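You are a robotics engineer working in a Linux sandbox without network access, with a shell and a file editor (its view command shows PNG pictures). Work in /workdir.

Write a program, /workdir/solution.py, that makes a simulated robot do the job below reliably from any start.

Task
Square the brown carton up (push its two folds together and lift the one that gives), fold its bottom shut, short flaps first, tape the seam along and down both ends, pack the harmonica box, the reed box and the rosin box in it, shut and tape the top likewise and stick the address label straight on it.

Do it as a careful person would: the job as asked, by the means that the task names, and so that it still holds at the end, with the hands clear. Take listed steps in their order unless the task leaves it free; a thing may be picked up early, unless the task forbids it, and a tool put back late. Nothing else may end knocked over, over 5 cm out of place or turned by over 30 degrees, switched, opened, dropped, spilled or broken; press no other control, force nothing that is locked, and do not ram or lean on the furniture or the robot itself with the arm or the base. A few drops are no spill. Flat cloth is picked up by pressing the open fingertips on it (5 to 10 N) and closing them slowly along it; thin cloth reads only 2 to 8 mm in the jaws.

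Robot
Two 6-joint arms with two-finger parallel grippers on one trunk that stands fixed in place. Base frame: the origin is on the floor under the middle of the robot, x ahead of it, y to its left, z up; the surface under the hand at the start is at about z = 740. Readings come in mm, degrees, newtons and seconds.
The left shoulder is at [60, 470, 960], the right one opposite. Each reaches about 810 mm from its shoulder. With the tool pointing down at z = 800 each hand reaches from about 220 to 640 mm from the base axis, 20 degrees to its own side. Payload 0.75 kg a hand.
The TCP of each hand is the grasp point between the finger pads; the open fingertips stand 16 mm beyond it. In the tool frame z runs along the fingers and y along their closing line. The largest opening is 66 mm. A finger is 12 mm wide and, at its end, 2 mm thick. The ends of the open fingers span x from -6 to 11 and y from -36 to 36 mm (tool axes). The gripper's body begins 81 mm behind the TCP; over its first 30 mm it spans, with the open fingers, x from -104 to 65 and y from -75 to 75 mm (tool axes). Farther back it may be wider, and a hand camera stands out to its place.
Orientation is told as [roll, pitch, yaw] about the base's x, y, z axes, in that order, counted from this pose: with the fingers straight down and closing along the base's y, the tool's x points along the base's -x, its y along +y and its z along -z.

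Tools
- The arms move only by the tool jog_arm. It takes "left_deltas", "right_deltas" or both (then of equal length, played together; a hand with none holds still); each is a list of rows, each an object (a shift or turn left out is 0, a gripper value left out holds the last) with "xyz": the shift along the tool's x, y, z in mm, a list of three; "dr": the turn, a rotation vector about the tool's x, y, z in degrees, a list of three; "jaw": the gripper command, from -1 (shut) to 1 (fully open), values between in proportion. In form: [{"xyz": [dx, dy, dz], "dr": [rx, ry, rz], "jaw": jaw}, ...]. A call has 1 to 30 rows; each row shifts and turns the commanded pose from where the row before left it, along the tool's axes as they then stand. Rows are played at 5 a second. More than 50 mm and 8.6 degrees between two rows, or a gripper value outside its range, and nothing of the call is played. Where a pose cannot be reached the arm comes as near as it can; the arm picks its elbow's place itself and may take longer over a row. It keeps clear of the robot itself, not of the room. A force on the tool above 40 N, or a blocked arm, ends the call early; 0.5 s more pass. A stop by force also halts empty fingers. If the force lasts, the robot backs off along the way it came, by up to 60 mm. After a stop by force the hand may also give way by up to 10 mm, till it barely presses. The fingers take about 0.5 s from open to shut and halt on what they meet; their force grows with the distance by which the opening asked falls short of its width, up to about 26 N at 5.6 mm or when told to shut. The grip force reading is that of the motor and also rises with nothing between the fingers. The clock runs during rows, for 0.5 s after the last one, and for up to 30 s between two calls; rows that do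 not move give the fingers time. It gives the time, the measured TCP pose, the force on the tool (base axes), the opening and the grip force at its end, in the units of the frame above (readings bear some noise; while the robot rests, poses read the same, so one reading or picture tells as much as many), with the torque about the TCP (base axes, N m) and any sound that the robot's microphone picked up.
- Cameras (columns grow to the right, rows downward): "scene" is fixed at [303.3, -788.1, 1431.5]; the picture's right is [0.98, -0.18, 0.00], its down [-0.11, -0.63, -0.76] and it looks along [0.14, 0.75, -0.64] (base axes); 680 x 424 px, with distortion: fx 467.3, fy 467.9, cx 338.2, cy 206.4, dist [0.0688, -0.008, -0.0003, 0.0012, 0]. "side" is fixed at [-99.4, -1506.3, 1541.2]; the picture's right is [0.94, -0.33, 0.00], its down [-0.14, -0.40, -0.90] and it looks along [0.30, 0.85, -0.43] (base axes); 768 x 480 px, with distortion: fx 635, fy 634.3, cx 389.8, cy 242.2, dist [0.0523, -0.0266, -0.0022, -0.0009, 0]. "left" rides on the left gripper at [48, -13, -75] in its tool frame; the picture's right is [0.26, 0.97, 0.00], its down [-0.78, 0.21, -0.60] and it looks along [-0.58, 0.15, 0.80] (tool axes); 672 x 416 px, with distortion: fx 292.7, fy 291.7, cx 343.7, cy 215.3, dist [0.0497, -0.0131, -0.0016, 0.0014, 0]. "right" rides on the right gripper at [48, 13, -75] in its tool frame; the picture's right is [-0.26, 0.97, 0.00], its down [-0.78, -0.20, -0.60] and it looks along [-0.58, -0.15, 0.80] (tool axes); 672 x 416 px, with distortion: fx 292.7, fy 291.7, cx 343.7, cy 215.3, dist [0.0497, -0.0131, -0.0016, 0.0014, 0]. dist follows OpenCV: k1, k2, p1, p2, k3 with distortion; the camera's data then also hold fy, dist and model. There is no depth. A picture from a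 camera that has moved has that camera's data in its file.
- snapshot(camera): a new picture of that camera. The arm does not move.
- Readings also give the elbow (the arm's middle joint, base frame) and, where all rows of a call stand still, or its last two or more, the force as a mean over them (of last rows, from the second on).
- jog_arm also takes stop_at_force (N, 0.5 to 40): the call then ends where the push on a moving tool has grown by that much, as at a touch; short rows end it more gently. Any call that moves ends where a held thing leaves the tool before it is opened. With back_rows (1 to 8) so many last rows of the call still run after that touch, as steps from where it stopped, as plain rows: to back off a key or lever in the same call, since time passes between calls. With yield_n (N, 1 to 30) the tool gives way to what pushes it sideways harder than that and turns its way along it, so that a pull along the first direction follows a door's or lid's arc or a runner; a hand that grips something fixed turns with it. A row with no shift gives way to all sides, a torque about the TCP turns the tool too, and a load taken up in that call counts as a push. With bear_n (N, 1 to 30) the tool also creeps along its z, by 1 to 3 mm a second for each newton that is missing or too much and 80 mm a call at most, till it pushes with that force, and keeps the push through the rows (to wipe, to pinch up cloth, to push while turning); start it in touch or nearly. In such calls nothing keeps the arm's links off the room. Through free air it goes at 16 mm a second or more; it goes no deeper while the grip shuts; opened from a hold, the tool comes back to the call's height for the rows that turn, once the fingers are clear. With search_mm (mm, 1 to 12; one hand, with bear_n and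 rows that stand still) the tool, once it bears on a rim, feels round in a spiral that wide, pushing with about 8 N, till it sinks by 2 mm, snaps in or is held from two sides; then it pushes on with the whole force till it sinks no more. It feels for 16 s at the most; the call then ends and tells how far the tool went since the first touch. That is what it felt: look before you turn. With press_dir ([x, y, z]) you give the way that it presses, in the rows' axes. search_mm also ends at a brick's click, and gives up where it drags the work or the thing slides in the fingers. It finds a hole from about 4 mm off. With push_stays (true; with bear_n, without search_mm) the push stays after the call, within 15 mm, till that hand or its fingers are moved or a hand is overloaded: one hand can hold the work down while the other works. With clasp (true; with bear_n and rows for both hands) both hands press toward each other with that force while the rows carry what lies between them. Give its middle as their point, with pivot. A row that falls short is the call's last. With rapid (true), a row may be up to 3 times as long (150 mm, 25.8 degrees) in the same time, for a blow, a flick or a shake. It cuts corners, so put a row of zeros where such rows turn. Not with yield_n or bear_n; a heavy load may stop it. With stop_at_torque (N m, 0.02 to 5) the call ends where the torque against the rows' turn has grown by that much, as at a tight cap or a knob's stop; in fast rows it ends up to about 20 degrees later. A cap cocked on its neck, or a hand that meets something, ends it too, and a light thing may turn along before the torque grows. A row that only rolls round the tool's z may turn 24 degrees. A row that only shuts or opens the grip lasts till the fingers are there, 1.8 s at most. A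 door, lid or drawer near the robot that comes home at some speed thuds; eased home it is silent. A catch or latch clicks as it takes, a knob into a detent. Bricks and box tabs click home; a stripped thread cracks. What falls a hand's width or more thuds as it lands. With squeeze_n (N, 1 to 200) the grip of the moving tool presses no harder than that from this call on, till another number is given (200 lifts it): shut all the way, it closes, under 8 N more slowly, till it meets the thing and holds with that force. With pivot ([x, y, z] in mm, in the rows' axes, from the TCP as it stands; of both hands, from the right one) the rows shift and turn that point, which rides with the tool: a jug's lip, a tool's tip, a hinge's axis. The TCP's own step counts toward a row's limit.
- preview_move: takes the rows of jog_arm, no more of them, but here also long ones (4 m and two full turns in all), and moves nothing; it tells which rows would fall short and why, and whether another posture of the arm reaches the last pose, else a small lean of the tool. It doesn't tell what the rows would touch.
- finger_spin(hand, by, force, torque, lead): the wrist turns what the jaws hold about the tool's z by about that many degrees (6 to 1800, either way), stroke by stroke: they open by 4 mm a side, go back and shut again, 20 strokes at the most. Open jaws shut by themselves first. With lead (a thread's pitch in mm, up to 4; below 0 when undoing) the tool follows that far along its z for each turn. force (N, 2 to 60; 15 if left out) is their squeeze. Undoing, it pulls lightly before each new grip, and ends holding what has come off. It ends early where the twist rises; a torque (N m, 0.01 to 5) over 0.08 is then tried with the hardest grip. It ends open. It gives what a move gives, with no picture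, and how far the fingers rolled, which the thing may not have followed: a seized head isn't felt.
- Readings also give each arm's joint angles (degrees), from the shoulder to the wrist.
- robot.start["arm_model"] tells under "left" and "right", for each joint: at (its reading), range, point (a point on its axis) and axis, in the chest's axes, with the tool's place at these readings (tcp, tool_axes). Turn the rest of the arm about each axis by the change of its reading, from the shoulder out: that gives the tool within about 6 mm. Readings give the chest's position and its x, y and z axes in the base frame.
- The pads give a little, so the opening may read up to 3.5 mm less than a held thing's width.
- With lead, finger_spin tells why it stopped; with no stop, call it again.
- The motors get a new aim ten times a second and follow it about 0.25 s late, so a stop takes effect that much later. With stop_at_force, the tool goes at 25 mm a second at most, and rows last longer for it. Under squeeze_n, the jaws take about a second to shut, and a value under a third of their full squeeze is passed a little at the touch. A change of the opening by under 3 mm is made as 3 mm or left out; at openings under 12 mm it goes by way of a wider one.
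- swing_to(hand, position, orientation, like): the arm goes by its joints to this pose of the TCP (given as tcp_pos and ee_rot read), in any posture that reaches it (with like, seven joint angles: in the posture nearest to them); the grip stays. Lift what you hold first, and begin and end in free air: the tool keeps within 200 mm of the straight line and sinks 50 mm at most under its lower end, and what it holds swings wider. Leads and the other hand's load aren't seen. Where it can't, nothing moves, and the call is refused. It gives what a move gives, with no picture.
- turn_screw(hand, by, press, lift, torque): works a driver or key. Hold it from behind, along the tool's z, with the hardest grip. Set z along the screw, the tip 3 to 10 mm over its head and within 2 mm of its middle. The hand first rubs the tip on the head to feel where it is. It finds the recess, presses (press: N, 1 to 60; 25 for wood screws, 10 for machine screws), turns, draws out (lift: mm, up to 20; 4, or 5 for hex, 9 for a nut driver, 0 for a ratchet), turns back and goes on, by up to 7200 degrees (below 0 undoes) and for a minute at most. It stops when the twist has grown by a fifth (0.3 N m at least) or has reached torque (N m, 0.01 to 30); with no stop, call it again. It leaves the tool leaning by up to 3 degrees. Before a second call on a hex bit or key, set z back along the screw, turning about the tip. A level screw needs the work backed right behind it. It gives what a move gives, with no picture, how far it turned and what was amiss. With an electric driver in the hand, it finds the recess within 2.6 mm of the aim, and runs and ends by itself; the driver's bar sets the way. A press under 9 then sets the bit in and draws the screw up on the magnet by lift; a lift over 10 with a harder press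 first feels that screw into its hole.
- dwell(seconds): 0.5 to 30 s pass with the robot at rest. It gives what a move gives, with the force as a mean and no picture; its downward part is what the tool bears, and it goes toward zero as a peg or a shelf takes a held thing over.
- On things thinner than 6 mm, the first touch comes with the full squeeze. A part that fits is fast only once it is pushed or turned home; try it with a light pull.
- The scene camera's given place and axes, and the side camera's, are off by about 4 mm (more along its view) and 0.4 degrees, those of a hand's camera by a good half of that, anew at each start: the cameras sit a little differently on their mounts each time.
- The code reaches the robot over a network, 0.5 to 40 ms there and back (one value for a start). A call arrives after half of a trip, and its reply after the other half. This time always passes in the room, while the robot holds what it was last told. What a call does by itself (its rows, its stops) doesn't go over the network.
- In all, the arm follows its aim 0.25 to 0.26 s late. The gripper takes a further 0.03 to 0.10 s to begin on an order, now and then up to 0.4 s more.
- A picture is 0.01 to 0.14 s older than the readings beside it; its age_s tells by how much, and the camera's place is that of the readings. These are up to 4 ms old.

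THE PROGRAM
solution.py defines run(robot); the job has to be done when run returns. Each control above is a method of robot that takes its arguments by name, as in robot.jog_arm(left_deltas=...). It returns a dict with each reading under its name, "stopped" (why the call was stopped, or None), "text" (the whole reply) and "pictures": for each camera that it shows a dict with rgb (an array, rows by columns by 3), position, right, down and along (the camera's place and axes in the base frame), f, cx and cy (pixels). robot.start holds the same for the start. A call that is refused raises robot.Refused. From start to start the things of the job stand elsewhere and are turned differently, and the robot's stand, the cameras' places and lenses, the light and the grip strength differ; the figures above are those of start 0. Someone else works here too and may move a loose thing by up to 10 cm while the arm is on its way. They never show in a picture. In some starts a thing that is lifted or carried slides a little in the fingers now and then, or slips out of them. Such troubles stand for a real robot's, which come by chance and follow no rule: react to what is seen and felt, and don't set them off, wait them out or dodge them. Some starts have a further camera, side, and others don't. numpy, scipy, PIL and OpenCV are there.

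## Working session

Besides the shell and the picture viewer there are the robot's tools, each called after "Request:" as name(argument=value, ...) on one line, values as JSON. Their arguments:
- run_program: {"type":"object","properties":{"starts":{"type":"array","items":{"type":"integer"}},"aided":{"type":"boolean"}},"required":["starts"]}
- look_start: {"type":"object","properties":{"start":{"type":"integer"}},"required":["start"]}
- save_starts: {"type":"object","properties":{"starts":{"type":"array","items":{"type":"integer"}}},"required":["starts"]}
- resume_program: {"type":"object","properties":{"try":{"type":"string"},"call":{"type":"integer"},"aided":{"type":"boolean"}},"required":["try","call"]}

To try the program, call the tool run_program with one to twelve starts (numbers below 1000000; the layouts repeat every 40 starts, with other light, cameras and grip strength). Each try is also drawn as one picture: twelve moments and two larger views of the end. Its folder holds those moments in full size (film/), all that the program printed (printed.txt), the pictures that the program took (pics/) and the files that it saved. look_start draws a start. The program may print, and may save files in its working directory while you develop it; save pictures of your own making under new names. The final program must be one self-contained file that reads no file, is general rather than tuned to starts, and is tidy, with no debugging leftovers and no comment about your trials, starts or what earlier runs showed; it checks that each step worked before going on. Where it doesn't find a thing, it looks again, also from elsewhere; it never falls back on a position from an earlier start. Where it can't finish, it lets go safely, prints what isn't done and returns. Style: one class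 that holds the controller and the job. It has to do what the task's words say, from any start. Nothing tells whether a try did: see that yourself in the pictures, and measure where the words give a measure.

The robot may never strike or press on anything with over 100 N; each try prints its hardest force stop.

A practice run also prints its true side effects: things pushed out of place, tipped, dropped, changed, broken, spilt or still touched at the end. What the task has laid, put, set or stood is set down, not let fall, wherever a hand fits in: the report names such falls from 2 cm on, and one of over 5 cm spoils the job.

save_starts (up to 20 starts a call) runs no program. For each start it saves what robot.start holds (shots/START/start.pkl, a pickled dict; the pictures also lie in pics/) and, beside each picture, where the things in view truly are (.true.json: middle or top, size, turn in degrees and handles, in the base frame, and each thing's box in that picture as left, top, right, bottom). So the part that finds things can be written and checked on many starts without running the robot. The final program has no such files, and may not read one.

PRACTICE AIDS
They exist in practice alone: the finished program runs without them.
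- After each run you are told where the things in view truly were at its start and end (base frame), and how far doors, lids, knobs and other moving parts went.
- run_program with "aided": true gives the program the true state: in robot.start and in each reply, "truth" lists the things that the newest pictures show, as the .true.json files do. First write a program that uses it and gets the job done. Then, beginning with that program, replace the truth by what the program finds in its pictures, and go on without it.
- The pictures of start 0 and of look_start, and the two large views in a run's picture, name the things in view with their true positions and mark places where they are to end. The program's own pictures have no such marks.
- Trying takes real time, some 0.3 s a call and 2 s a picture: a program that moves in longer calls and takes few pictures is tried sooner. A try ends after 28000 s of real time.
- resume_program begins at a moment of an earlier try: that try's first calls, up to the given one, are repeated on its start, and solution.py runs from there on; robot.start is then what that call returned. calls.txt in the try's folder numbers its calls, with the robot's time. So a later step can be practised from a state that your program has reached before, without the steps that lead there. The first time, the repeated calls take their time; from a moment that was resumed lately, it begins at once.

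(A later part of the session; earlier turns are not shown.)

```bash
cd /workdir; wc -l work/src/*; ls runs | tail -5; cat work/src/52_stand.py
```

```text
    53 work/src/00_head.py
   238 work/src/10_geom.py
   126 work/src/11_moves.py
   153 work/src/12_shapes.py
   313 work/src/20_ctl.py
   127 work/src/30_see.py
   170 work/src/35_survey.py
   190 work/src/40_plan.py
    67 work/src/50_square.py
    35 work/src/52_stand.py
    63 work/src/55_clasp.py
   135 work/src/58_pack.py
    92 work/src/60_fold.py
   135 work/src/70_tape.py
   111 work/src/80_label.py
   124 work/src/90_job.py
  2132 total
074_start3
074_start39
074_start6
074_start7
074_start9

    def stand_up(self):
        """Takes the lying tube by its upper near flap and stands it at the folding place, that end up."""
        tube, place = placed(self.things["carton"].frame, TUBE), self.folding_place()
        swing = turn_between(tube[1], place[1])[2]

        def tipped(pitch, lift):
            """The tube pitched up over its far lower edge, which is drawn to its place on the way."""
            late = max(pitch, 60)
            frame = tube[1] @ rz((late - 60) / 30 * swing)
            first = tube[0] + tube[1] @ vec(85 * cos(self.things["carton"].extras[0]), -TALL, 0)
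            last = place[0] + frame @ (vec(0, -BREADTH, 0) + rx(90 - late) @ vec(0, 2 * BREADTH, 2 * TALL))
            axes = frame @ rx(90 - pitch)
            centre = first + min(pitch / 50, 1) * (last - first) - axes @ vec(0, BREADTH, TALL)
            return vec(*centre[:2], TABLE + BREADTH * cos(pitch) + TALL * sin(pitch) + lift), axes

        # It is turned in the air and set down straight: dragged over the table, it would be pulled out of square.
        track = [tipped(pitch, min(pitch / 5, 15)) for pitch in (0, 10, 20, 30, 40, 50, 60, 68, 76, 84, 90)] + [tipped(90, 2)]

        def way(*hold):
            return [on_tube(track[0], *hold, 50), *[on_tube(box, *hold) for box in track], on_tube(track[-1], *hold, 50)]

        self.grip({LEFT: 48})
        poses, _ = self.ready_one(LEFT, way, TUBE_HOLDS, ignore=("carton",))
        self.confirm("carton", LEFT)
        self.go(LEFT, poses[1], step=10)
        self.grip({LEFT: 0})
        self.check_grip(LEFT, "flap", 3)
        self.hope_for(upturned_shape, shifted(place, (TALL + WALL) * UP), (0,) * 4)
        self.show("pinched")
        self.go(LEFT, *poses[2:-1], step=10, angle=3)
        self.grip({LEFT: 40})
        self.go(LEFT, poses[-1], step=10)
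        self.show("free")
        self.review()
```

```bash
cd /workdir; cat work/src/55_clasp.py; cat work/src/90_job.py; cat work/dev.py
```

```text
    # ---- Moving the whole carton

    def tow(self, place):
        """Slides the open carton to place, holding it by a long flap."""
        carton = self.things["carton"]
        track = between(carton.frame, level(*place[0][:2], carton.frame[0][2], yaw_of(place)), 4)

        def way(side, *hold):
            steps = [(track[0], 45), *[(top, 0) for top in track], (track[-1], 45)]
            return [on_flap(top, side, carton.extras[1 + side], *hold, back) for top, back in steps]

        tilts = (85, 75, 62) if carton.extras[3] > 75 else (50, 40, 25)
        self.grip({LEFT: 36})
        poses, _ = self.ready_one(LEFT, way, itertools.product((-1, 1), tilts, (0, 180)), ignore=("carton",))
        self.confirm("carton")
        self.go(LEFT, poses[1], step=8)
        self.grip({LEFT: 0})
        self.check_grip(LEFT, "flap", 3)
        self.hope_for(frame=track[-1])
        self.go(LEFT, *poses[2:-1], step=8, angle=3, hold=1)
        self.settle({LEFT: poses[-2]}, axes=(1, 1, 0))
        self.show("towed")
        self.go(LEFT, poses[-2], hold=1)
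        self.grip({LEFT: 36})
        self.go(LEFT, poses[-1], step=10)
        self.review()

    def turn_over(self):
        """Lifts the taped carton between the finger pads, rolls it over and sets it down at the packing place."""
        place = self.packing_place()
        top = self.things["carton"].frame
        goal = level(max(place[0][0] + 15, self.edge + BREADTH + 5), -90, top[0][2], yaw_of(place))
        if self.cramped:
            self.drag_alone("carton", (goal[0], top[1]), [UP])
        if any(apart(self.things["carton"].frame, goal) > (50, 14)):
            self.drag("carton", goal, TURNING_SPOTS, HANDS)
        top = self.things["carton"].frame
        swing = turn_between(top[1], place[1])[2]
        first, last = top[0] - 72 * UP, place[0] + 72 * UP
        aloft = vec(*(first + last)[:2] / 2, TABLE + 240)
        steps = [(first + 15 * UP, 0, 25), (first, 0, 4), (first, 0, 0), (first + 90 * UP, 0, 0),
                 *[(aloft, over, 0) for over in np.linspace(0, 180, 9)], *[(last + up * UP, 180, 0) for up in (100, 15, -2)],
                 (last, 180, 6), (last + 15 * UP, 180, 25)]

        def clasp(hand, box, tilt, off):
            inward = vec(-SIDE[hand], 0, 0)
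            pose = touching(-(LENGTH + off) * inward, lean(90 + 90 * SIDE[hand], tilt, 180), inward)
            return pressing(hand, placed(box, pose), (0 if off else 12) * box[1] @ inward)

        def way(hand, sense, skew):
            return [clasp(hand, (middle, top[1] @ rz(swing * over / 180) @ rx(sense * over + skew)), 90 - 12 * cos(over), off) for middle, over, off in steps]

        self.grip({hand: OPENING for hand in HANDS})
        ways, _ = self.ready(way, {hand: [(0,), (18,), (-18,)] for hand in HANDS}, [(1,), (-1,)], ignore=("carton",))
        self.confirm("carton")
        self.follow(part(ways, 1, 3), step=6)
        self.hope_for(upright_shape, shifted(place, UPRIGHT * UP), (0,) * 4)
        self.show("clasp")
        self.follow(part(ways, 3, -2), step=9, angle=4)
        self.show("carried")
        self.follow(part(ways, -2), step=6)
        self.review()

    # ---- The job

    def next_step(self):
        """What is to be done next as the things were last seen: its name, a method and its arguments. None when all is done."""
        carton = self.things["carton"]
        if self.lies_flat():
            flat = self.squaring_place()
            if flat is None or self.gun_room(TAPING_GRASP) < 1:
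                return "move the gun aside", self.move_gun_aside
            zones = self.zones(flat)
            for name in ITEMS:
                if room_between(footprint(self.things[name], self.things[name].frame), zones) < 0:
                    return f"put the {name} aside", self.park, name, zones
            if flat is not carton.frame:
                return "slide the flat carton clear", self.slide_flat, flat
        if self.lies_flat() or carton.shape is tube_shape and carton.extras[0] < 80:
            return "square the carton", self.square_up
        if carton.shape is tube_shape:
            return "stand the carton up", self.stand_up
        end = "top" if carton.shape is upright_shape else "bottom"
        if f"tape the {end}" not in self.done:
            return self.closing_step(end)
        if end == "bottom":
            return "turn the carton over", self.turn_over
        for hand in HANDS:
            if self.holds[hand] == "label":
                return "lay the label on", self.stick_label, hand
        if "lay the label on" not in self.done:
            return "take the label", self.take_label
        if "press the label down" not in self.done:
            return "press the label down", self.press_label
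        if any(apart(self.things["gun"].frame, self.home) > (20, 12)):
            return "put the gun back", self.move_gun, self.home
        return None

    def closing_step(self, end):
        """The next step with the carton standing and this end of it up."""
        carton = self.things["carton"]
        near, right, far, left = carton.extras
        aim, place, leeway = "taping", self.taping_place(), vec(16, 5)
        if min(near, far) < 22:
            aim, place, leeway = "folding", self.packing_place() if end == "top" else self.folding_place(), vec(35, 9)
        moving = f"move the carton for {aim} its {end}"
        if any(apart(carton.frame, place) > leeway * (0.15 if self.cramped else 1.6 if moving in self.done else 1)) and min(near, far) < 75:
            return moving, self.tow, place
        for name in ITEMS:
            if end == "top" and f"pack the {name}" not in self.done:
                return f"pack the {name}", self.pack, name
        if min(right, left) < 75:
            return f"fold the short {end} flaps", self.fold_short
        for name, side, angle in (("far", 1, far), ("near", -1, near)):
            if angle < 22:
                return f"fold the {name} {end} flap", self.fold_long, side
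        if self.gun_room(TAPING_GRASP) < 0.5:
            return "move the gun aside", self.move_gun_aside
        return f"tape the {end}", self.tape

    def work(self):
        """Takes step after step. After one has failed it lets go, looks afresh and goes on from what it sees."""
        tried, step = [], ("look the table over", self.survey)
        while step:
            name, method, *arguments = step
            if tried.count(name) == (12 if method == self.recover else 4):
                raise RuntimeError(f"it didn't manage to {name}")
            tried.append(name)
            self.stage(name)
            try:
                method(*arguments)
                self.done.add(name)
                self.cramped &= method == self.recover
                step = self.next_step()
            except RuntimeError as trouble:
                print(f"Couldn't {name}: {trouble}.")
                self.note("TROUBLE", trouble)
                self.cramped |= "reach" in str(trouble)
                step = ("recover", self.recover) if self.home else step

    def recover(self):
        """Lets go, and looks for the carton and for the thing that was being handled."""
        self.let_go()
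        self.review()
        name, carton = self.handled, self.things["carton"]
        if name == "gun":
            self.locate(name, hands=(RIGHT,))
        elif name and not (carton.shape is upright_shape and max(carton.extras) < 20 and self.is_packed(name)):
            self.locate(name, *[small_box(name, self.things[name].frame, height) for height in ITEMS[name][::-1]], hands=(LEFT,))
        self.handled = None

    def let_go(self):
        """Takes the hands off the work, and puts back the gun or the box that they hold."""
        for hand in HANDS[::-1]:
            name, pose = self.holds[hand], self.pose(hand)
            if name and name != "label":
                self.grip({hand: 0})
                if self.gap(hand) < 12:
                    under = placed(pose, seen_from(self.grasp[hand], ORIGIN))
                    self.register(name, moved(self.things[name], level(*under[0][:2], self.things[name].frame[0][2], yaw_of(under))))
                    self.unload(hand)
            if not self.holds[hand] and self.gap(hand) < 56:
                self.grip({hand: self.gap(hand) + 10}, squeeze_n=200)
            for away in (shifted(backed(pose, 40), 30 * UP), shifted(pose, 40 * UP), backed(pose, 30)):
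                if self.chain({hand: [away]}, self.aimed, 8, 5):
                    self.go(hand, away, step=8)
                    break
        for hand in HANDS:
            if self.holds[hand] not in (None, "label"):
                self.put_back(hand)

    def finish(self):
        """Does the job and takes the hands away. Where it can't finish, it lets go and tells what isn't done."""
        try:
            self.work()
        except RuntimeError as trouble:
            print(f"Giving up, as {trouble}. Not done: {', '.join(step for step in JOB if step not in self.done)}.")
            with contextlib.suppress(RuntimeError):
                self.let_go()
        for hand in HANDS:
            with contextlib.suppress(RuntimeError):
                self.travel(hand, REST)


def run(robot):
    Packer(robot).finish()
import sys,os,pickle,time,traceback,glob
sys.path.insert(0,'/workdir/work')
os.system('cat %s/*.py > job_copy.py'%os.environ.get('SRC','/workdir/work/src')); sys.path.insert(0,os.getcwd())
from job_copy import *
import job_copy
np.set_printoptions(suppress=True,linewidth=200,precision=1)
LOG=open('log.txt','w')
def log(*a): print(*a,file=LOG,flush=True)
def fr(p): return '(%.0f,%.0f,%.0f)'%(*p[0][:2],yaw_of(p)) if p else 'NONE'
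TN={'gun':'blue tape gun','label':'address label','carton':'brown carton','label on top':'address label'}
def true_frame(T,name,like):
    """true frame and extras of a thing, given the truth and the thing as believed"""
    t=T.get(TN.get(name,name))
    if not t: return None
    c=vec(*t['centre']); near=lambda yaw,per:yaw_of(like.frame)+wrap(yaw-yaw_of(like.frame),per); z=like.frame[0][2]
    if name=='gun': return level(*c[:2],z,t['yaw']),()
    if name.startswith('label'): return level(*c[:2],z,near(t['yaw']+90,180)),()
    if name in ITEMS: return level(*c[:2],z,near(t['yaw'],180)),like.extras
    now=lambda k:T.get(k,{}).get('now',np.nan)
    if like.shape is flat_shape: return level(*(c+rz(t['yaw'])@vec(85,0,0))[:2],z,t['yaw']),()
    if like.shape is tube_shape: return level(*(c+rz(t['yaw'])@vec(85,0,0))[:2],z,t['yaw']),(np.nanmax([now('left wall'),now('right wall'),-1]),)
    yaw=near(t['yaw'],180); ax=rz(yaw); s=1 if (like.frame[0]-c)@ax[:,1]>0 else -1
    end='top' if like.shape is upright_shape else 'bottom'
    ab=('front','back')[::s]; lw=T.get('left wall') or T.get('left %s flap'%end); rw=T.get('right wall') or T.get('right %s flap'%end)
    lr=('left','right')
    if lw and (vec(*lw['centre'])-c)@ax[:,0]>0 or rw and (vec(*rw['centre'])-c)@ax[:,0]<0: lr=lr[::-1]
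    return level(*(c+s*86.7*ax[:,1])[:2],z,yaw),tuple(now('%s %s flap'%(k,end)) for k in (ab[0],lr[1],ab[1],lr[0]))
class Dev(Packer):
    fix=True   # replace bad perception by the truth
    stop_at=None; quiet=False
    def __init__(s,robot,state=None):
        s.n=0; s.truth={}; s.k=0; s.ncase=0
        if state:
            super().__init__(FakeRobot(1)); s.robot=robot
            if not state.startswith('/'):
                r,n=state.split('/'); state=glob.glob(f'/workdir/runs/{r}*/{n}.pkl')[0]
            s.__dict__.update(pickle.load(open(state,'rb'))); s.resumed=True
        else: super().__init__(robot); s.resumed=False
    def survey(s):
        if s.resumed: return
        t0=time.time(); super().survey(); log('SURVEY t=%.0f'%s.last['clock'],'edge',s.edge,s.end,'off',s.offset['left'],s.offset['right'],'real %.0f'%(time.time()-t0))
        for n,t in s.things.items(): s.compare('survey',n,t)
    def compare(s,tag,name,t):
        tf=true_frame(s.truth,name,t)
        if not tf: log('   ',tag,name,fr(t.frame),t.extras,'a%.2f'%t.agreement,'no truth'); return False
        e=vec(*(t.frame[0]-tf[0][0])[:2],wrap(yaw_of(t.frame)-yaw_of(tf[0]))); ee=t.extras-vec(*tf[1]); tr=s.truth[TN.get(name,name)]
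        bad=np.abs(e).max()>7 or len(ee) and np.nanmax(np.abs(np.append(ee,0)))>9
        log('   ',tag,name,t.shape.__name__[:6] if name=='carton' else '',fr(tf[0]),vec(*tf[1]) if name=='carton' else '','err',e,ee.round() if name=='carton' else '','a%.2f'%t.agreement,'tilt',tr['tilt'],'BAD' if bad else '')
        if bad and s.fix: t.frame=tf[0]; t.extras=np.where(np.isnan(vec(*tf[1])),t.extras,vec(*tf[1]))
        return bad
    def save(s,name):
        d={k:v for k,v in s.__dict__.items() if k not in('robot','debug')}; d['last']={k:v for k,v in s.last.items() if k not in('pictures','truth')}
        pickle.dump(d,open(name+'.pkl','wb'))
    def stage(s,name):
        s.k+=1; s.save('s%d'%s.k); log('== s%d #%d t=%.0f %s %s'%(s.k,s.n,s.last['clock'],time.strftime('%H:%M'),name))
        if s.stop_at and s.stop_at in name: raise SystemExit
    def call(s,name,**k):
        s.n+=1; r=super().call(name,**k)
        if r.get('stopped'): log('  STOP #%d'%s.n,r['stopped'][:160])
        for ln in r.get('text','').splitlines():
            if 'heard' in ln.lower() and ('snap' in ln or 'rip' not in ln): log('  SOUND #%d'%s.n,ln[:200])
        if name=='snapshot': s.truth.update({t['name'].replace('brown carton ',''):t for t in r.get('truth',[])})
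        return r
    def snap(s,camera):
        v=super().snap(camera); v.n=s.n; v.sum=int(v.rgb.sum()); return v
    def identify(s,guesses,views,*a,**k):
        s.ncase+=1
        case=dict(guesses=[{**vars(g),'shape':g.shape.__name__} for g in guesses],views=s.dump_views(views),cal=s.cal(),truth=s.truth,name=s.seeking)
        pickle.dump(case,open('case%03d.pkl'%s.ncase,'wb'))
        r=super().identify(guesses,views,*a,**k); tag='case%d/%d'%(s.ncase,len(views))
        if r is None:
            log('   ',tag,s.seeking,'NOT FOUND')
            if s.fix:
                g=guesses[0]; r=thing(g.shape,g.colour,g.frame,g.extras); s.compare('guess',s.seeking,r)
        else: s.compare(tag,s.seeking,r)
        return r
    def locate(s,name,*a,**k): s.seeking=name; s.truth={}; return super().locate(name,*a,**k)
    def glance(s,name,*a,**k): s.seeking=name; s.truth={}; return super().glance(name,*a,**k)
    def in_hand(s,hand,spread):
        s.truth={}; s.ncase+=1; name=s.holds[hand]; snaps=[]; snap=s.snap
        s.snap=lambda c:(snaps.append(snap(c)),snaps[-1])[1]
        try: g=super().in_hand(hand,spread)
        finally:
            del s.snap; t=s.truth.get(TN[name],{}); nominal=placed(s.pose(hand),seen_from(s.grasp[hand],ORIGIN))
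            pickle.dump(dict(guesses=[dict(shape=s.things[name].shape.__name__,colour=s.things[name].colour,frame=nominal,extras=())],views=s.dump_views(snaps),cal=s.cal(),truth=s.truth,name=name,pose=s.pose(hand),spread=spread),open('case%03d.pkl'%s.ncase,'wb'))
        f=placed(s.pose(hand),seen_from(g,ORIGIN)); d=seen_from(nominal,f)
        log('    case%d in_hand'%s.ncase,name,'shift',d[0],'turn',turn_between(np.eye(3),d[1]),'fit',f[0],'tilt %.1f'%np.degrees(np.arccos(f[1][2,2])),'pitch %.1f'%np.degrees(np.arcsin(-f[1][2,0])),'truth',{k:v for k,v in t.items() if k in('centre','yaw','tilt')})
        return g
    def dump_views(s,views): return [{k:v for k,v in vars(v).items() if k in('camera','told','distortion','focal','centre','read','n','sum')} for v in views]
    def cal(s): return {k:getattr(s,k) for k in('offset','shift','skew','grey')}
    def note(s,*a): log('  ',*a)
    def say(s,tag='',hs=HANDS):
        log(tag,'#%d'%s.n,*['%s p%s e%s F%s g%.1f'%(h[0].upper(),s.pose(h)[0].round().astype(int),s.miss(h).round().astype(int),np.round(s.last[h+'_force']).astype(int),s.gap(h)) for h in hs])
    def show(s,tag='',cams=('scene',),hs=HANDS):
        s.truth={}
        for c in cams: s.call('snapshot',camera=c if c in s.skew else 'scene')
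        s.say(tag,hs); T=s.truth; c=T.get('brown carton',{})
        log('     carton',c.get('centre'),c.get('yaw'),c.get('tilt'),' '.join('%s=%d'%(''.join(w[0] for w in k.split()),t['now']) for k,t in sorted(T.items()) if 'now' in t and t['now'] and k!='back wall'),
            *[(k[:5],t['centre'],t['yaw'],t['tilt']) for k,t in T.items() if k.endswith(s.holds[LEFT] or '#') or k.endswith(s.holds[RIGHT] or '#')])
    def roller(s,top,grasp):
        p,R=s.pose(RIGHT); r=p+R@((ROLLER-grasp[0])@grasp[1]); log('     roller',(r-top[0])@top[1],'heard',len(s.heard),set(s.heard))
    def go_on(s):
        try: s.finish(); log('FINISHED t=%.0f'%s.last['clock'],'not done:',[j for j in JOB if j not in s.done])
        except SystemExit: log('STOPPED')
        except Exception: log('FAILED',traceback.format_exc()[-900:])
        s.show('end',('scene','side'))
class FakeRobot:
    Refused=KeyError
    def __init__(s,i=1): s.start=pickle.load(open(f'/workdir/shots/{i}/start.pkl','rb'))
def why(b,hand,poses,ignore=('carton',),other=None,gap=None,absent=()):
    out=[]
    if not all(inverse(hand,p) for p in poses): return 'unreach %s'%[(i,round(np.linalg.norm(p[0]-HAND*p[1][:,2]-SHOULDER[hand]))) for i,p in enumerate(poses) if not inverse(hand,p)]
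    for first in inverse(hand,poses[0]):
        f=b.chain({hand:poses[1:]},{hand:first},60,15)
        if not f: out.append('jump'); continue
        P=np.array(f[0][hand]); names=list(b.room)
        cl={n:min(b.clearance(hand,q,[m for m in names if m!=n],None,False,gap) for q in P) for n in names if n not in ignore}
        cl['self']=min(b.clearance(hand,q,names,None,False,gap) for q in P)-.01
        if other is not None: cl['other']=min(b.clearance(hand,q,names,other,False,gap) for q in P)
        n=min(cl,key=cl.get)
        out.append('q4 %d..%d q5 %d..%d q6 %d..%d q3>%d q2<%d %s %d first %d'%(P[:,3].min(),P[:,3].max(),P[:,4].min(),P[:,4].max(),P[:,5].min(),P[:,5].max(),P[:,2].min(),P[:,1].max(),n,cl[n],b.clearance(hand,first,absent,other,True,gap)))
    return out
def _ready(s,way,options,common=((),),**k):
    try: return Packer.ready(s,way,options,common,**k)
    except RuntimeError:
        for hand in options:
            kk={'ignore':(),'other':s.other_arm(hand) if len(options)==1 else None,**k}
            for o in sorted([(*c,*o) for c in common for o in options[hand]],key=lambda o:-s.rate(hand,way(hand,*o),**kk)[0])[:3]: s.note('WHY',hand,o,why(s,hand,way(hand,*o),**kk))
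        raise
Dev.ready=_ready
NOISE=int(os.environ.get('NOISE',0))
class Dry(Dev):
    def call(s,name,**k):
        for h in HANDS:
            rows=k.get(h+'_deltas') or [{}]
            if 'jaw' in rows[-1]: s.last[h+'_finger_gap']=(rows[-1]['jaw']+1)*33
            q=s.aimed[h]-s.offset[h]; p,R=forward(h,q); s.last[h+'_joint angles']=np.insert(q,2,0); s.last[h+'_tcp_pos']=p
            s.last[h+'_ee_rot']=Rotation.from_matrix(R@DOWN.T).as_euler('xyz',degrees=True)
        s.last['clock']+=k.get('seconds',.5)+.2*max(len(k.get(h+'_deltas',[])) for h in HANDS); s.n+=1
        s.heard+=['rip']*2
        return {'stopped':None}
    def swing(s,hand,target): s.aimed[hand]=target; return Packer.swing(s,hand,target)
    def note(s,*a):
        s.notes.append(' '.join(str(x) for x in a))
        if a[0]=='TROUBLE' and not NOISE: raise Exception(a[1])
    def stage(s,name): s.notes.append('== '+name); s.at=name
    def show(s,*a,**k): pass
    def roller(s,*a): pass
    def snap(s,c): return SimpleNamespace(camera='scene',told=(vec(0,0,2000),DOWN),distortion=[0]*5,focal=vec(1,1),centre=vec(1,1),likeness={c:np.ones((4,4),np.float32) for c in HUES},balanced=np.ones((4,4,3),np.float32))
    def survey(s): pass
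    def check_grip(s,*a): pass
    def check_hold(s,*a): pass
    def brownness(s,view,balls): return np.full(len(balls),.7 if len(s.notes)%1==0 and s.flip() else .4)
    def flip(s): s.fl=not getattr(s,'fl',False); return s.fl
    def in_hand(s,hand,spread):
        if NOISE and s.holds[hand]=='gun':
            g=s.grasp[hand]; return g[0],ry(-s.rng.uniform(0,10))@g[1]
        return s.grasp[hand]
    def locate(s,*a,**k):
        s.shake=NOISE; r=Dev.locate(s,*a,**k); s.shake=0; return r
    def is_packed(s,name):
        top=s.things['carton'].frame; s.clear_for(LEFT); s.look(LEFT, top[0] - 75 * UP, itertools.product((yaw_of(top), yaw_of(top) + 180), (0, 8), (350, 400))); s.room.pop(name,None); return True
    def touch_table(s,*a): pass
    def identify(s,guesses,views,*a,**k):
        g=guesses[0]
        if getattr(s,'shake',0) and s.seeking=='carton':
            return moved(g,(g.frame[0]+vec(*s.rng.normal(0,5,2),0),rz(s.rng.normal(0,1.6))@g.frame[1]))
        return g
def resumed(robot,cls=Dev,runs='0[5-9]*'):
    """the Dev whose saved state matches this moment"""
    st=robot.start
    for f in sorted(glob.glob(f'/workdir/runs/{runs}/log.txt'))[::-1]:
        for k,t in re.findall(r'== (s\d+) #\d+ t=(\d+)',open(f).read()):
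            if abs(float(t)-st['clock'])<40:
                p=os.path.dirname(f)+'/'+k+'.pkl'; l=pickle.load(open(p,'rb'))['last']
                if max(np.abs(vec(*l[h+'_joint angles'])-st[h+'_joint angles']).max() for h in HANDS)<.35 and max(abs(l[h+'_finger_gap']-st[h+'_finger_gap']) for h in HANDS)<1 and abs(l['clock']-st['clock'])<25:
                    log('resuming',p); b=cls(robot,p); b.fix=False; return b
    raise Exception('no state')
```

```bash
cd /workdir; cat work/src/00_head.py work/src/11_moves.py work/src/12_shapes.py
```

```text
"""Squares a flat carton, tapes its bottom, packs three boxes, tapes its top and labels it."""
import contextlib
import itertools
import math
import re
from types import SimpleNamespace

import cv2
import numpy as np
from scipy.sparse.csgraph import dijkstra
from scipy.spatial.transform import Rotation

JOB = ("square the carton", "fold the short bottom flaps", "tape the bottom", "turn the carton over", "pack the reed box",
       "pack the harmonica box", "pack the rosin box", "fold the short top flaps", "tape the top", "lay the label on",
       "press the label down")
# Lengths are in mm, angles in degrees. A pose is a pair (position, axes as columns).
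TABLE = 740.0
LEFT, RIGHT = HANDS = ("left", "right")
SIDE, OTHER = {LEFT: -1, RIGHT: 1}, {LEFT: RIGHT, RIGHT: LEFT}
SHOULDER = {LEFT: np.array([60.0, 470, 960]), RIGHT: np.array([60.0, -470, 960])}
UPPER_ARM, FOREARM, HAND, ELBOW_OFFSET = 305.9, 300.0, 199.8, 11.31
LIMITS = np.array([[-175.0, 175], [-104, 70], [2, 178], [-175, 175], [-105, 126], [-175, 175]])
FRICTION_LAG = np.array([0.27, 0.5, 0.48, 0.15, 0.15, 0.33])
SOFTNESS = np.array([0.8, 0.32, 0.31, 0.7, 0.4, 2.5])  # degrees that a joint gives for each N m
FLANGE = np.array([[0.0, 0, 1], [0, 1, 0], [-1, 0, 0]])
DOWN = np.diag([-1.0, 1, -1])
UP = np.array([0.0, 0, 1])
ORIGIN = np.zeros(3), np.eye(3)
OPENING = 66.0
# Half sizes of the squared carton: along its seam, across it, up its walls and up to the edges of its open flaps.
LENGTH, BREADTH, WALL, TALL = 123.5, 88.5, 50.5, 137.0
UPRIGHT = 102.5  # the height of its walls' tops when it stands on its shut bottom
LABEL_PLACE = 40  # how far from the seam the label's middle is to lie
ITEMS = {"reed box": (85, 52, 26), "harmonica box": (115, 40, 30), "rosin box": (55, 45, 28)}
ITEM_COLOURS = {"reed box": "yellow", "harmonica box": "red", "rosin box": "green"}
# The tape gun in its own frame, x from its handle to its nose: its roller's middle, and all of it as balls.
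ROLLER = np.array([141.5, -49.5, 0])
GUN = np.array([(x, -16.5, 0, 19) for x in (-140, -110, -80)] + [(38, 9.5, 0, 58), (100, -30, 0, 32), (141.5, -49.5, 0, 27)])
GUN_BOXES = (((-84, -16.5, -7), (138, 24, 44)), ((38, 9.5, 0), (104, 104, 54)), ((118, -28, 0), (72, 68, 58)))
FEEDER_BOXES = (((27, 0, -38), (122, 122, 76)), ((-44, 0, 0), (28, 78, 4)))  # in the label's frame
# Colours, after division by the table's: the direction and the length of (red - green, green - blue).
HUES = {"brown": (50, 0.3), "red": (8, 0.65), "yellow": (76, 0.75), "green": (142, 0.42), "blue": (237, 0.43)}
CELL = 6
GRID = np.stack(np.meshgrid(np.arange(100.0, 860, CELL), np.arange(-800.0, 560, CELL), indexing="ij"), axis=2)
# How far an arm's joints and shoulder may be off their readings, and the places and axes of fixed and hand cameras.
ARM_SPREAD = np.array([0.8, 0.3, 0.35, 2.5, 1.5, 2.6, 4, 1.2, 1.6])
SKEW_SPREAD = np.array([[4, 4, 8, 0.4, 0.4, 0.4], [1.6, 1.6, 3.5, 0.2, 0.2, 0.15]])
# Joint angles: at rest, and those from which the hand cameras survey the table with the wrists turned in many ways.
REST = np.array([0.0, -30, 115, 0, 70, 0])
SURVEY = {LEFT: ((72, 18, 71, -38, 67, -122), (71, 30, 49, -51, 104, -137), (51, 20, 97, 98, 28, 14), (37, 46, 42, 42, 90, -33),
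                 (13, 21, 92, 84, 62, 101), (-7, 8, 88, 51, 99, 29), (-6, -16, 116, 42, 56, 131)),
          RIGHT: ((67, 34, 58, -24, 101, 100), (76, 7, 104, -54, 86, -85), (56, -5, 140, -74, 62, -67), (-18, 12, 130, 71, 88, -11),
                  (-48, -1, 97, 53, 90, 103), (-57, -27, 134, 56, 61, 91), (-35, -23, 108, -1, 77, -139))}
# The right hand's poses in the gun's frame.
TAPING_GRASP = vec(-38, -16.5, -3), lean(0, 45, 180)
MOVING_GRASPS = [(vec(-38, -16.5, -3), lean(0, tilt, roll)) for tilt, roll in ((33, 0), (45, 180), (20, 0), (45, 0), (33, 180), (0, 0), (0, 180))]


def taping(top, grasp, high=96, low=32, force=0, dabbing=False):
    """The right hand's poses for a strip of tape: up the right end at the pitch high, over its corner to the seam's middle,
    to the left corner, down the left end at the pitch low, and for the cut. Each is told by the roller's x along the seam
    and z over the flaps, the gun's pitch and the push. Dabbing up the end twists the gun less in a weak grip than rolling."""
    def rolling(x, z, pitch, along=0, down=0):
        axes = ry(pitch) @ rx(90)
        pose = placed(placed(top, (vec(x, 0, z) - axes @ ROLLER, axes)), grasp)
        return pressing(RIGHT, pose, top[1] @ vec(along, 0, -down), (ROLLER - grasp[0]) @ grasp[1])

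    end = LENGTH + 11
    dabs = [step for z in (-36, -23, -10, 2) for step in ((end + 5, z + 2, high), (end, z, high, -force, 3))] + [(end + 5, 4, high)]
    stretches = ([(end + 24, -44, high), *(dabs if dabbing else [(end, -44, high), (end, -44, high, -force), (end, 6, high, -force)])],
                 [(end, 22, high, -3), (LENGTH - 6, 21, high), (LENGTH - 15, 19, high), (LENGTH - 17, 14, high, 0, 4.5),
                  (LENGTH - 60, 14, high / 2 + 44, 0, 6.5), (5, 14, 88, 0, 7)],
                 [(20 - LENGTH, 14, 78, 0, 7), (-LENGTH, 13, 75, 0, 5), (-end - 4, 16, 60)],
                 [(-end - 8, 0, low - 5), (3 - end, 0, low - 5, 5.5), (3 - end, -42, low, 5.5), (-end - 8, -42, low)],
                 [(-end - 10, -44, 66), (-end - 25, -30, 70), (-end - 40, 75, 70)])
    return [[rolling(*step) for step in steps] for steps in stretches]


# ---- The hands' poses for squaring, told from the flat carton's left fold: x along it, y away from the carton

LEFT_FOLD = level(-205, 0, 0, 90)
TUBE = level(-85, 0, BREADTH, 0)  # the squared carton's middle, told from the flat one's
SHIFT = 45  # how far the opening carton is slid to the right, away from the left hand


def stop(roll, push=0.35, slid=0, back=0, up=0):
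    """The left fingertips on the table against the left fold."""
    return tip_at((-14 * push, 2 - 10 * push - slid + back, up - 4), lean(-85, 33 + slid / 3.5, roll))


def poke(angle, push, back=0, up=0):
    """The right fingertips' corner against the right fold, which is raised by angle."""
    tool = lean(np.interp(angle, (10, 45), (65, 80)), np.interp(angle, (10, 50), (40, 45)))
    return tip_at((-6 * push, -240 - 171 * cos(angle) + 26 * push * cos(angle / 2) - back,
                   171 * sin(angle) - 26 * push * sin(angle / 2) + up - 0.5), tool)


def fork(roll, angle, slid=0, push=0.35, back=0, up=0):
    """The open right fingers astride the raised fold."""
    tool = lean(90, 18, roll)
    lower = vec(0, -240 - slid - 170 * cos(angle) - 3 * sin(angle) + 20 * cos(max(angle, 72)) / sin(max(angle, 72)),
                170 * sin(angle) - 14)
    upright = np.interp(angle, (70, 82), (0, 1))
    press = (1 - upright) * 26 * push * vec(-0.2, cos(angle / 2), -0.35 * sin(angle / 2)) + upright * vec(0, 1, -7)
    return lower + press + vec(0, 33 * cos(18) - back, 33 * sin(18) + up) - tool @ vec(2, 0, 16), tool


def stopping(roll):
    return [stop(roll, 0, 0, 12, 40), stop(roll, 0, 0, 12, 4), stop(roll, 0, SHIFT, 0, 4)]


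def poking():
    return [poke(0, 0, 12, 70), poke(0, 0, 10), poke(30, 0), poke(65, 0)]


def forking(roll, angle=14):
    return [fork(roll, angle, 0, 0, 30, 70), fork(roll, angle, 0, 0, 25, 8), fork(roll, 45), fork(roll, 70),
            fork(roll, 70, SHIFT), fork(roll, 100, SHIFT), fork(roll, 138, SHIFT)]


def drag_holds(*tilts):
    """The pads grip the better, the more steeply the fingers stand."""
    return list(itertools.product(tilts, (0, 90, -90, 180)))


SLIDES = [vec(x, y, 0) for x in range(-120, 121, 15) for y in range(-120, 151, 15)]  # how the flat carton may be shifted to turn it
TURNING_SPOTS = [vec(95, 45, 1), vec(95, -45, 1), vec(108, -60, 1)]  # where two hands may press on the shut carton to turn it


# ---- The left hand's poses on the carton's flaps, and either hand's on the label

def on_tube(box, along, tilt, roll, back=0):
    """Pinching a long flap of the open tube by its free edge; box is the tube's middle, with z toward that end."""
    tool = lean(0, tilt, roll)
    flap = placed(box, (vec(0, BREADTH - 2, WALL), rx(-2)))
    return placed(flap, (vec(along, 0, TALL - WALL - 11) - back * tool[:, 2], tool))


TUBE_HOLDS = [(*spot, roll) for spot in ((-55, 50), (-70, 40), (-70, 30), (-85, 50)) for roll in (0, 180)]


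def on_flap(top, side, angle, tilt, roll, back=0):
    """Pinching the near (-1) or the far (1) long flap, which is turned in by angle: by its left edge, or steeply from above."""
    flap = placed(top, (vec(0, side * (BREADTH - 1.75), 0), rx(side * angle)))
    if tilt < 55:
        return placed(flap, backed((vec(-70, 0, 74), lean(0, tilt, roll)), back))
    return placed(flap, (vec(-LENGTH + 14 - back, 0, 64), lean(0, tilt, roll)))


def on_label(label, pinch, tilt, back=0, up=0):
    """Pinching the label: pinch is the fingertips' x and y on it, the way that they point, and the hand's roll."""
    x, y, azimuth, roll = pinch
    tool = lean(azimuth, tilt, roll)
    return placed(label, (vec(x, y, up) - back * rz(azimuth)[:, 0] - tool @ vec(2, 0, 16), tool))


def pinch_of(grasp):
    """The pinch by which a hand holds the label, from its pose in the label's frame."""
    return *(grasp[0] + grasp[1] @ (2, 0, 16))[:2], heading(grasp[1][:, 2]), math.copysign(90, grasp[1][2, 1])


def peeling(label, pinch, tilt):
    return [on_label(label, pinch, tilt, *step) for step in ((34, 25), (24, 0), (0, 0), (0, 30), (24, 100))]


def label_place(top, hand, side):
    return placed(top, level(0, LABEL_PLACE * side, 0, 90 + 90 * SIDE[hand]))


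def laying(label, pinch):
    return [on_label(label, pinch, 60, *step) for step in ((0, 120), (0, 100), (0, 12), (0, 8), (40, 8), (70, 90))]


def pinning(label, *hold):
    """The other hand's shut fingertips over and on the label's free end."""
    return [placed(label, tip_at((25, 0, height), lean(*hold))) for height in (52, 2)]


PINNING_HOLDS = list(itertools.product((180, 135, -135, 90, -90), (35, 50), (0, 90, -90, 180)))


# ---- The shapes of things, as lists of convex solids in their own frames

def cuboid(xs, ys, zs):
    return np.array(list(itertools.product(xs, ys, zs)), float)


def drum(x, y, radius, zs):
    return np.array([(x + radius * cos(a), y + radius * sin(a), z) for a in range(0, 360, 15) for z in zs])


def panels(angle, upper, lower):
    """The walls and flaps of the standing carton about its middle, from its near wall round by the right one."""
    slant = 170 * vec(cos(angle), sin(angle), 0)
    corners = [vec(-120, -85, 0), vec(120, -85, 0), vec(120, -85, 0) + slant, vec(-120, -85, 0) + slant]
    solids = []
    for k, (length, half, direction) in enumerate(((240, WALL, 0), (170, 47, angle), (240, WALL, 180), (170, 47, angle + 180))):
        parts = [cuboid((0, length), (-3.5, 0), (-half, half))]
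        for end, fold in ((1, upper[k]), (-1, lower[k])):
            flap = cuboid((3, length - 3), (-1.75, 1.75), (0, end * 86)) @ rx(-end * fold).T
            parts.append(flap + (0, -1.75, end * half))
        solids += [corners[k] + solid @ rz(direction).T for solid in parts]
    return solids


def flat_shape():
    """What is seen of the flat carton from above, about the middle of its underside."""
    def plate(xs, ys):
        return np.array([(x, y, np.interp(x, (-205, -35), (7, 13))) for x in xs for y in ys])

    return ([plate((-205, -35), (-47, 47)), plate((-35, 205), (-WALL, WALL))]
            + [solid for s in (-1, 1) for solid in (plate((-202, -38), (47 * s, 133 * s)), plate((-32, 202), (WALL * s, 136.5 * s)),
                                                    cuboid((-202, -38), (125 * s, 136.5 * s), (3.5,)))])


def tube_shape(angle):
    return [solid @ rx(90).T + TUBE[0] for solid in panels(angle, (0,) * 4, (0,) * 4)]


def upturned_shape(*flaps):
    return [solid - WALL * UP for solid in panels(90, flaps, (0,) * 4)]


def upright_shape(*flaps):
    return [solid - WALL * UP for solid in panels(90, flaps, (90,) * 4)]


def box_shape(*size):
    return [cuboid(*[(0.4 - length / 2, length / 2 - 0.4) for length in size])]


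def gun_shape():
    """The blue parts of the tape gun: its handle and the hub of its roll."""
    return [cuboid((-153, -24), (-26.5, -6.5), (-14, 14)), drum(38, 9.5, 37, (24,))]


def label_shape():
    return [cuboid((-57, 57), (-38, 38), (0,))]


def thing(shape, colour, frame, extras=(), spread=(50, 50, 0, 0, 0, 30)):
    """Something to find. spread tells how far it may be shifted along and turned about its own axes from frame.
    Of its shape's extras, the angles of the carton's walls and of its open flaps are found as well."""
    loose = [shape is tube_shape or shape is not box_shape and angle < 75 for angle in extras]
    return SimpleNamespace(shape=shape, colour=colour, frame=frame, extras=vec(*extras), agreement=0,
                           spread=vec(*spread, *25 * vec(*loose)))


def moved(known, frame):
    return thing(known.shape, known.colour, frame, known.extras)


def small_box(name, frame, height):
    """One of the small boxes on the table under frame, lying so that it has this height."""
    size = [length for length in ITEMS[name] if length != height] + [height]
    return thing(box_shape, ITEM_COLOURS[name], level(*frame[0][:2], TABLE + height / 2, yaw_of(frame)), size)


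def footprint(box, frame, margin=0):
    return carried(frame, rim_of(box.extras[0] / 2, box.extras[1] / 2 + margin, (0,)))


# ---- Pictures

def project(view, eye, points):
    """The pixels at which a camera sees points."""
    local = (points - eye[0]) @ eye[1]
    x, y = (local[:, :2] / np.maximum(local[:, 2:], 1)).T
    k1, k2, p1, p2, k3 = view.distortion
    square = np.minimum(x * x + y * y, 3)
    gain = 1 + square * (k1 + square * (k2 + square * k3))
    return view.centre + view.focal * np.column_stack([x * gain + 2 * p1 * x * y + p2 * (square + 2 * x * x),
                                                      y * gain + 2 * p2 * x * y + p1 * (square + 2 * y * y)])


def sample(image, pixels, beyond=0):
    """An image's values at an array of rows of pixels."""
    return cv2.remap(image, np.clip(pixels, -99, 9999).astype(np.float32), None, cv2.INTER_LINEAR, borderValue=(beyond,) * 3)


def likeness(view, colour):
    """An image that is about 1 where a picture has a colour, and 0 or less where it is grey or has another hue."""
    if colour not in view.likeness:
        red, green, blue = cv2.split(view.balanced)
        if colour == "white":
            view.likeness[colour] = 2 * np.minimum(np.minimum(red, green), blue) - 2
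        else:
            hue, strength = HUES[colour]
            along = (red - green) * cos(hue) + (green - blue) * sin(hue)
            across = cv2.blur((red - green) * sin(hue) - (green - blue) * cos(hue), (3, 3))
            view.likeness[colour] = np.maximum(along - 3 * np.maximum(np.abs(across) - 0.04 - 0.2 * along, 0), -0.03) / strength
            if colour in ITEM_COLOURS.values():  # the print on the small boxes is filled in
                view.likeness[colour] = cv2.morphologyEx(view.likeness[colour], cv2.MORPH_CLOSE, np.ones((9, 9)))
    return view.likeness[colour]


def outline(solids, eye, spacing):
    """Points on the outline of solids as eye sees them: for each two corners, and how far it lies from one to the other."""
    local = (np.vstack(solids) - eye[0]) @ eye[1]
    flat = local[:, :2] / np.maximum(local[:, 2:], 1)
    firsts = np.cumsum([0] + [len(solid) for solid in solids])
    rings = [a + cv2.convexHull(flat[a:b].astype(np.float32), returnPoints=False)[:, 0]
             for a, b in zip(firsts, firsts[1:]) if local[a:b, 2].min() > 20]
    found = [(i, j, (k + 0.5) / count) for ring in rings for i, j in zip(ring, np.roll(ring, -1))
             for count in [min(round(np.linalg.norm(flat[j] - flat[i]) / spacing + 0.3), 20)] for k in range(count)]
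    i, j, share = np.array(found).reshape(-1, 3).T
    i, j = i.astype(int), j.astype(int)
    seen = local[i] + share[:, None] * (local[j] - local[i])
    outward = (flat[j] - flat[i])[:, ::-1] * (1, -1)
    beside = seen[:, :2] / seen[:, 2:] + 0.25 * spacing * outward / np.linalg.norm(outward, axis=1, keepdims=True)
    free = np.ones(len(i), bool)
    for ring in rings:
        sides = flat[np.roll(ring, -1)] - flat[ring]
        free &= (((beside[:, None] - flat[ring]) * sides[:, ::-1] * (1, -1)).sum(axis=2) > 0).any(axis=1)
    return i[free], j[free], share[free, None]


def edges(view, colour, pixels, outward, reach):
    """For each pixel how far outward the colour ends most sharply, whether it does end, and whether it is in sight."""
    steps = np.arange(-reach - 2, reach + 2.1, 0.5)
    lines = pixels[:, None] + outward[:, None] * steps[:, None]
    values, hidden = sample(likeness(view, colour), lines), sample(view.hidden, lines, 1) > 0
    barred = sample(0 * view.hidden, lines, 1) > 0 if colour == "white" or reach <= 3 else hidden
    values = np.minimum(values, 1.4)
    drop = (values[:, 1:-7] + values[:, 2:-6] + values[:, 3:-5] - values[:, 5:-3] - values[:, 6:-2] - values[:, 7:-1]) / 3
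    clean = (values[:, 8:] < 0.55 * values[:, :-8]) & ~barred[:, 8:] & ~barred[:, :-8]
    best = np.clip(np.argmax(drop * clean * (1 - 0.4 * np.abs(steps[4:-4]) / reach), axis=1), 1, drop.shape[1] - 2)
    rows = np.arange(len(best))
    before, at, after = (drop[rows, best + k] for k in (-1, 0, 1))
    fine = np.clip(0.5 * (before - after) / np.minimum(before - 2 * at + after, -1e-6), -1, 1)
    away, found, middle = steps[4 + best] + 0.5 * fine, clean[rows, best] & (at > 0.12), len(steps) // 2
    return away, found, ~hidden[:, middle - 4:middle + 5].any(axis=1) | found & (np.abs(away) < 1.5)
```

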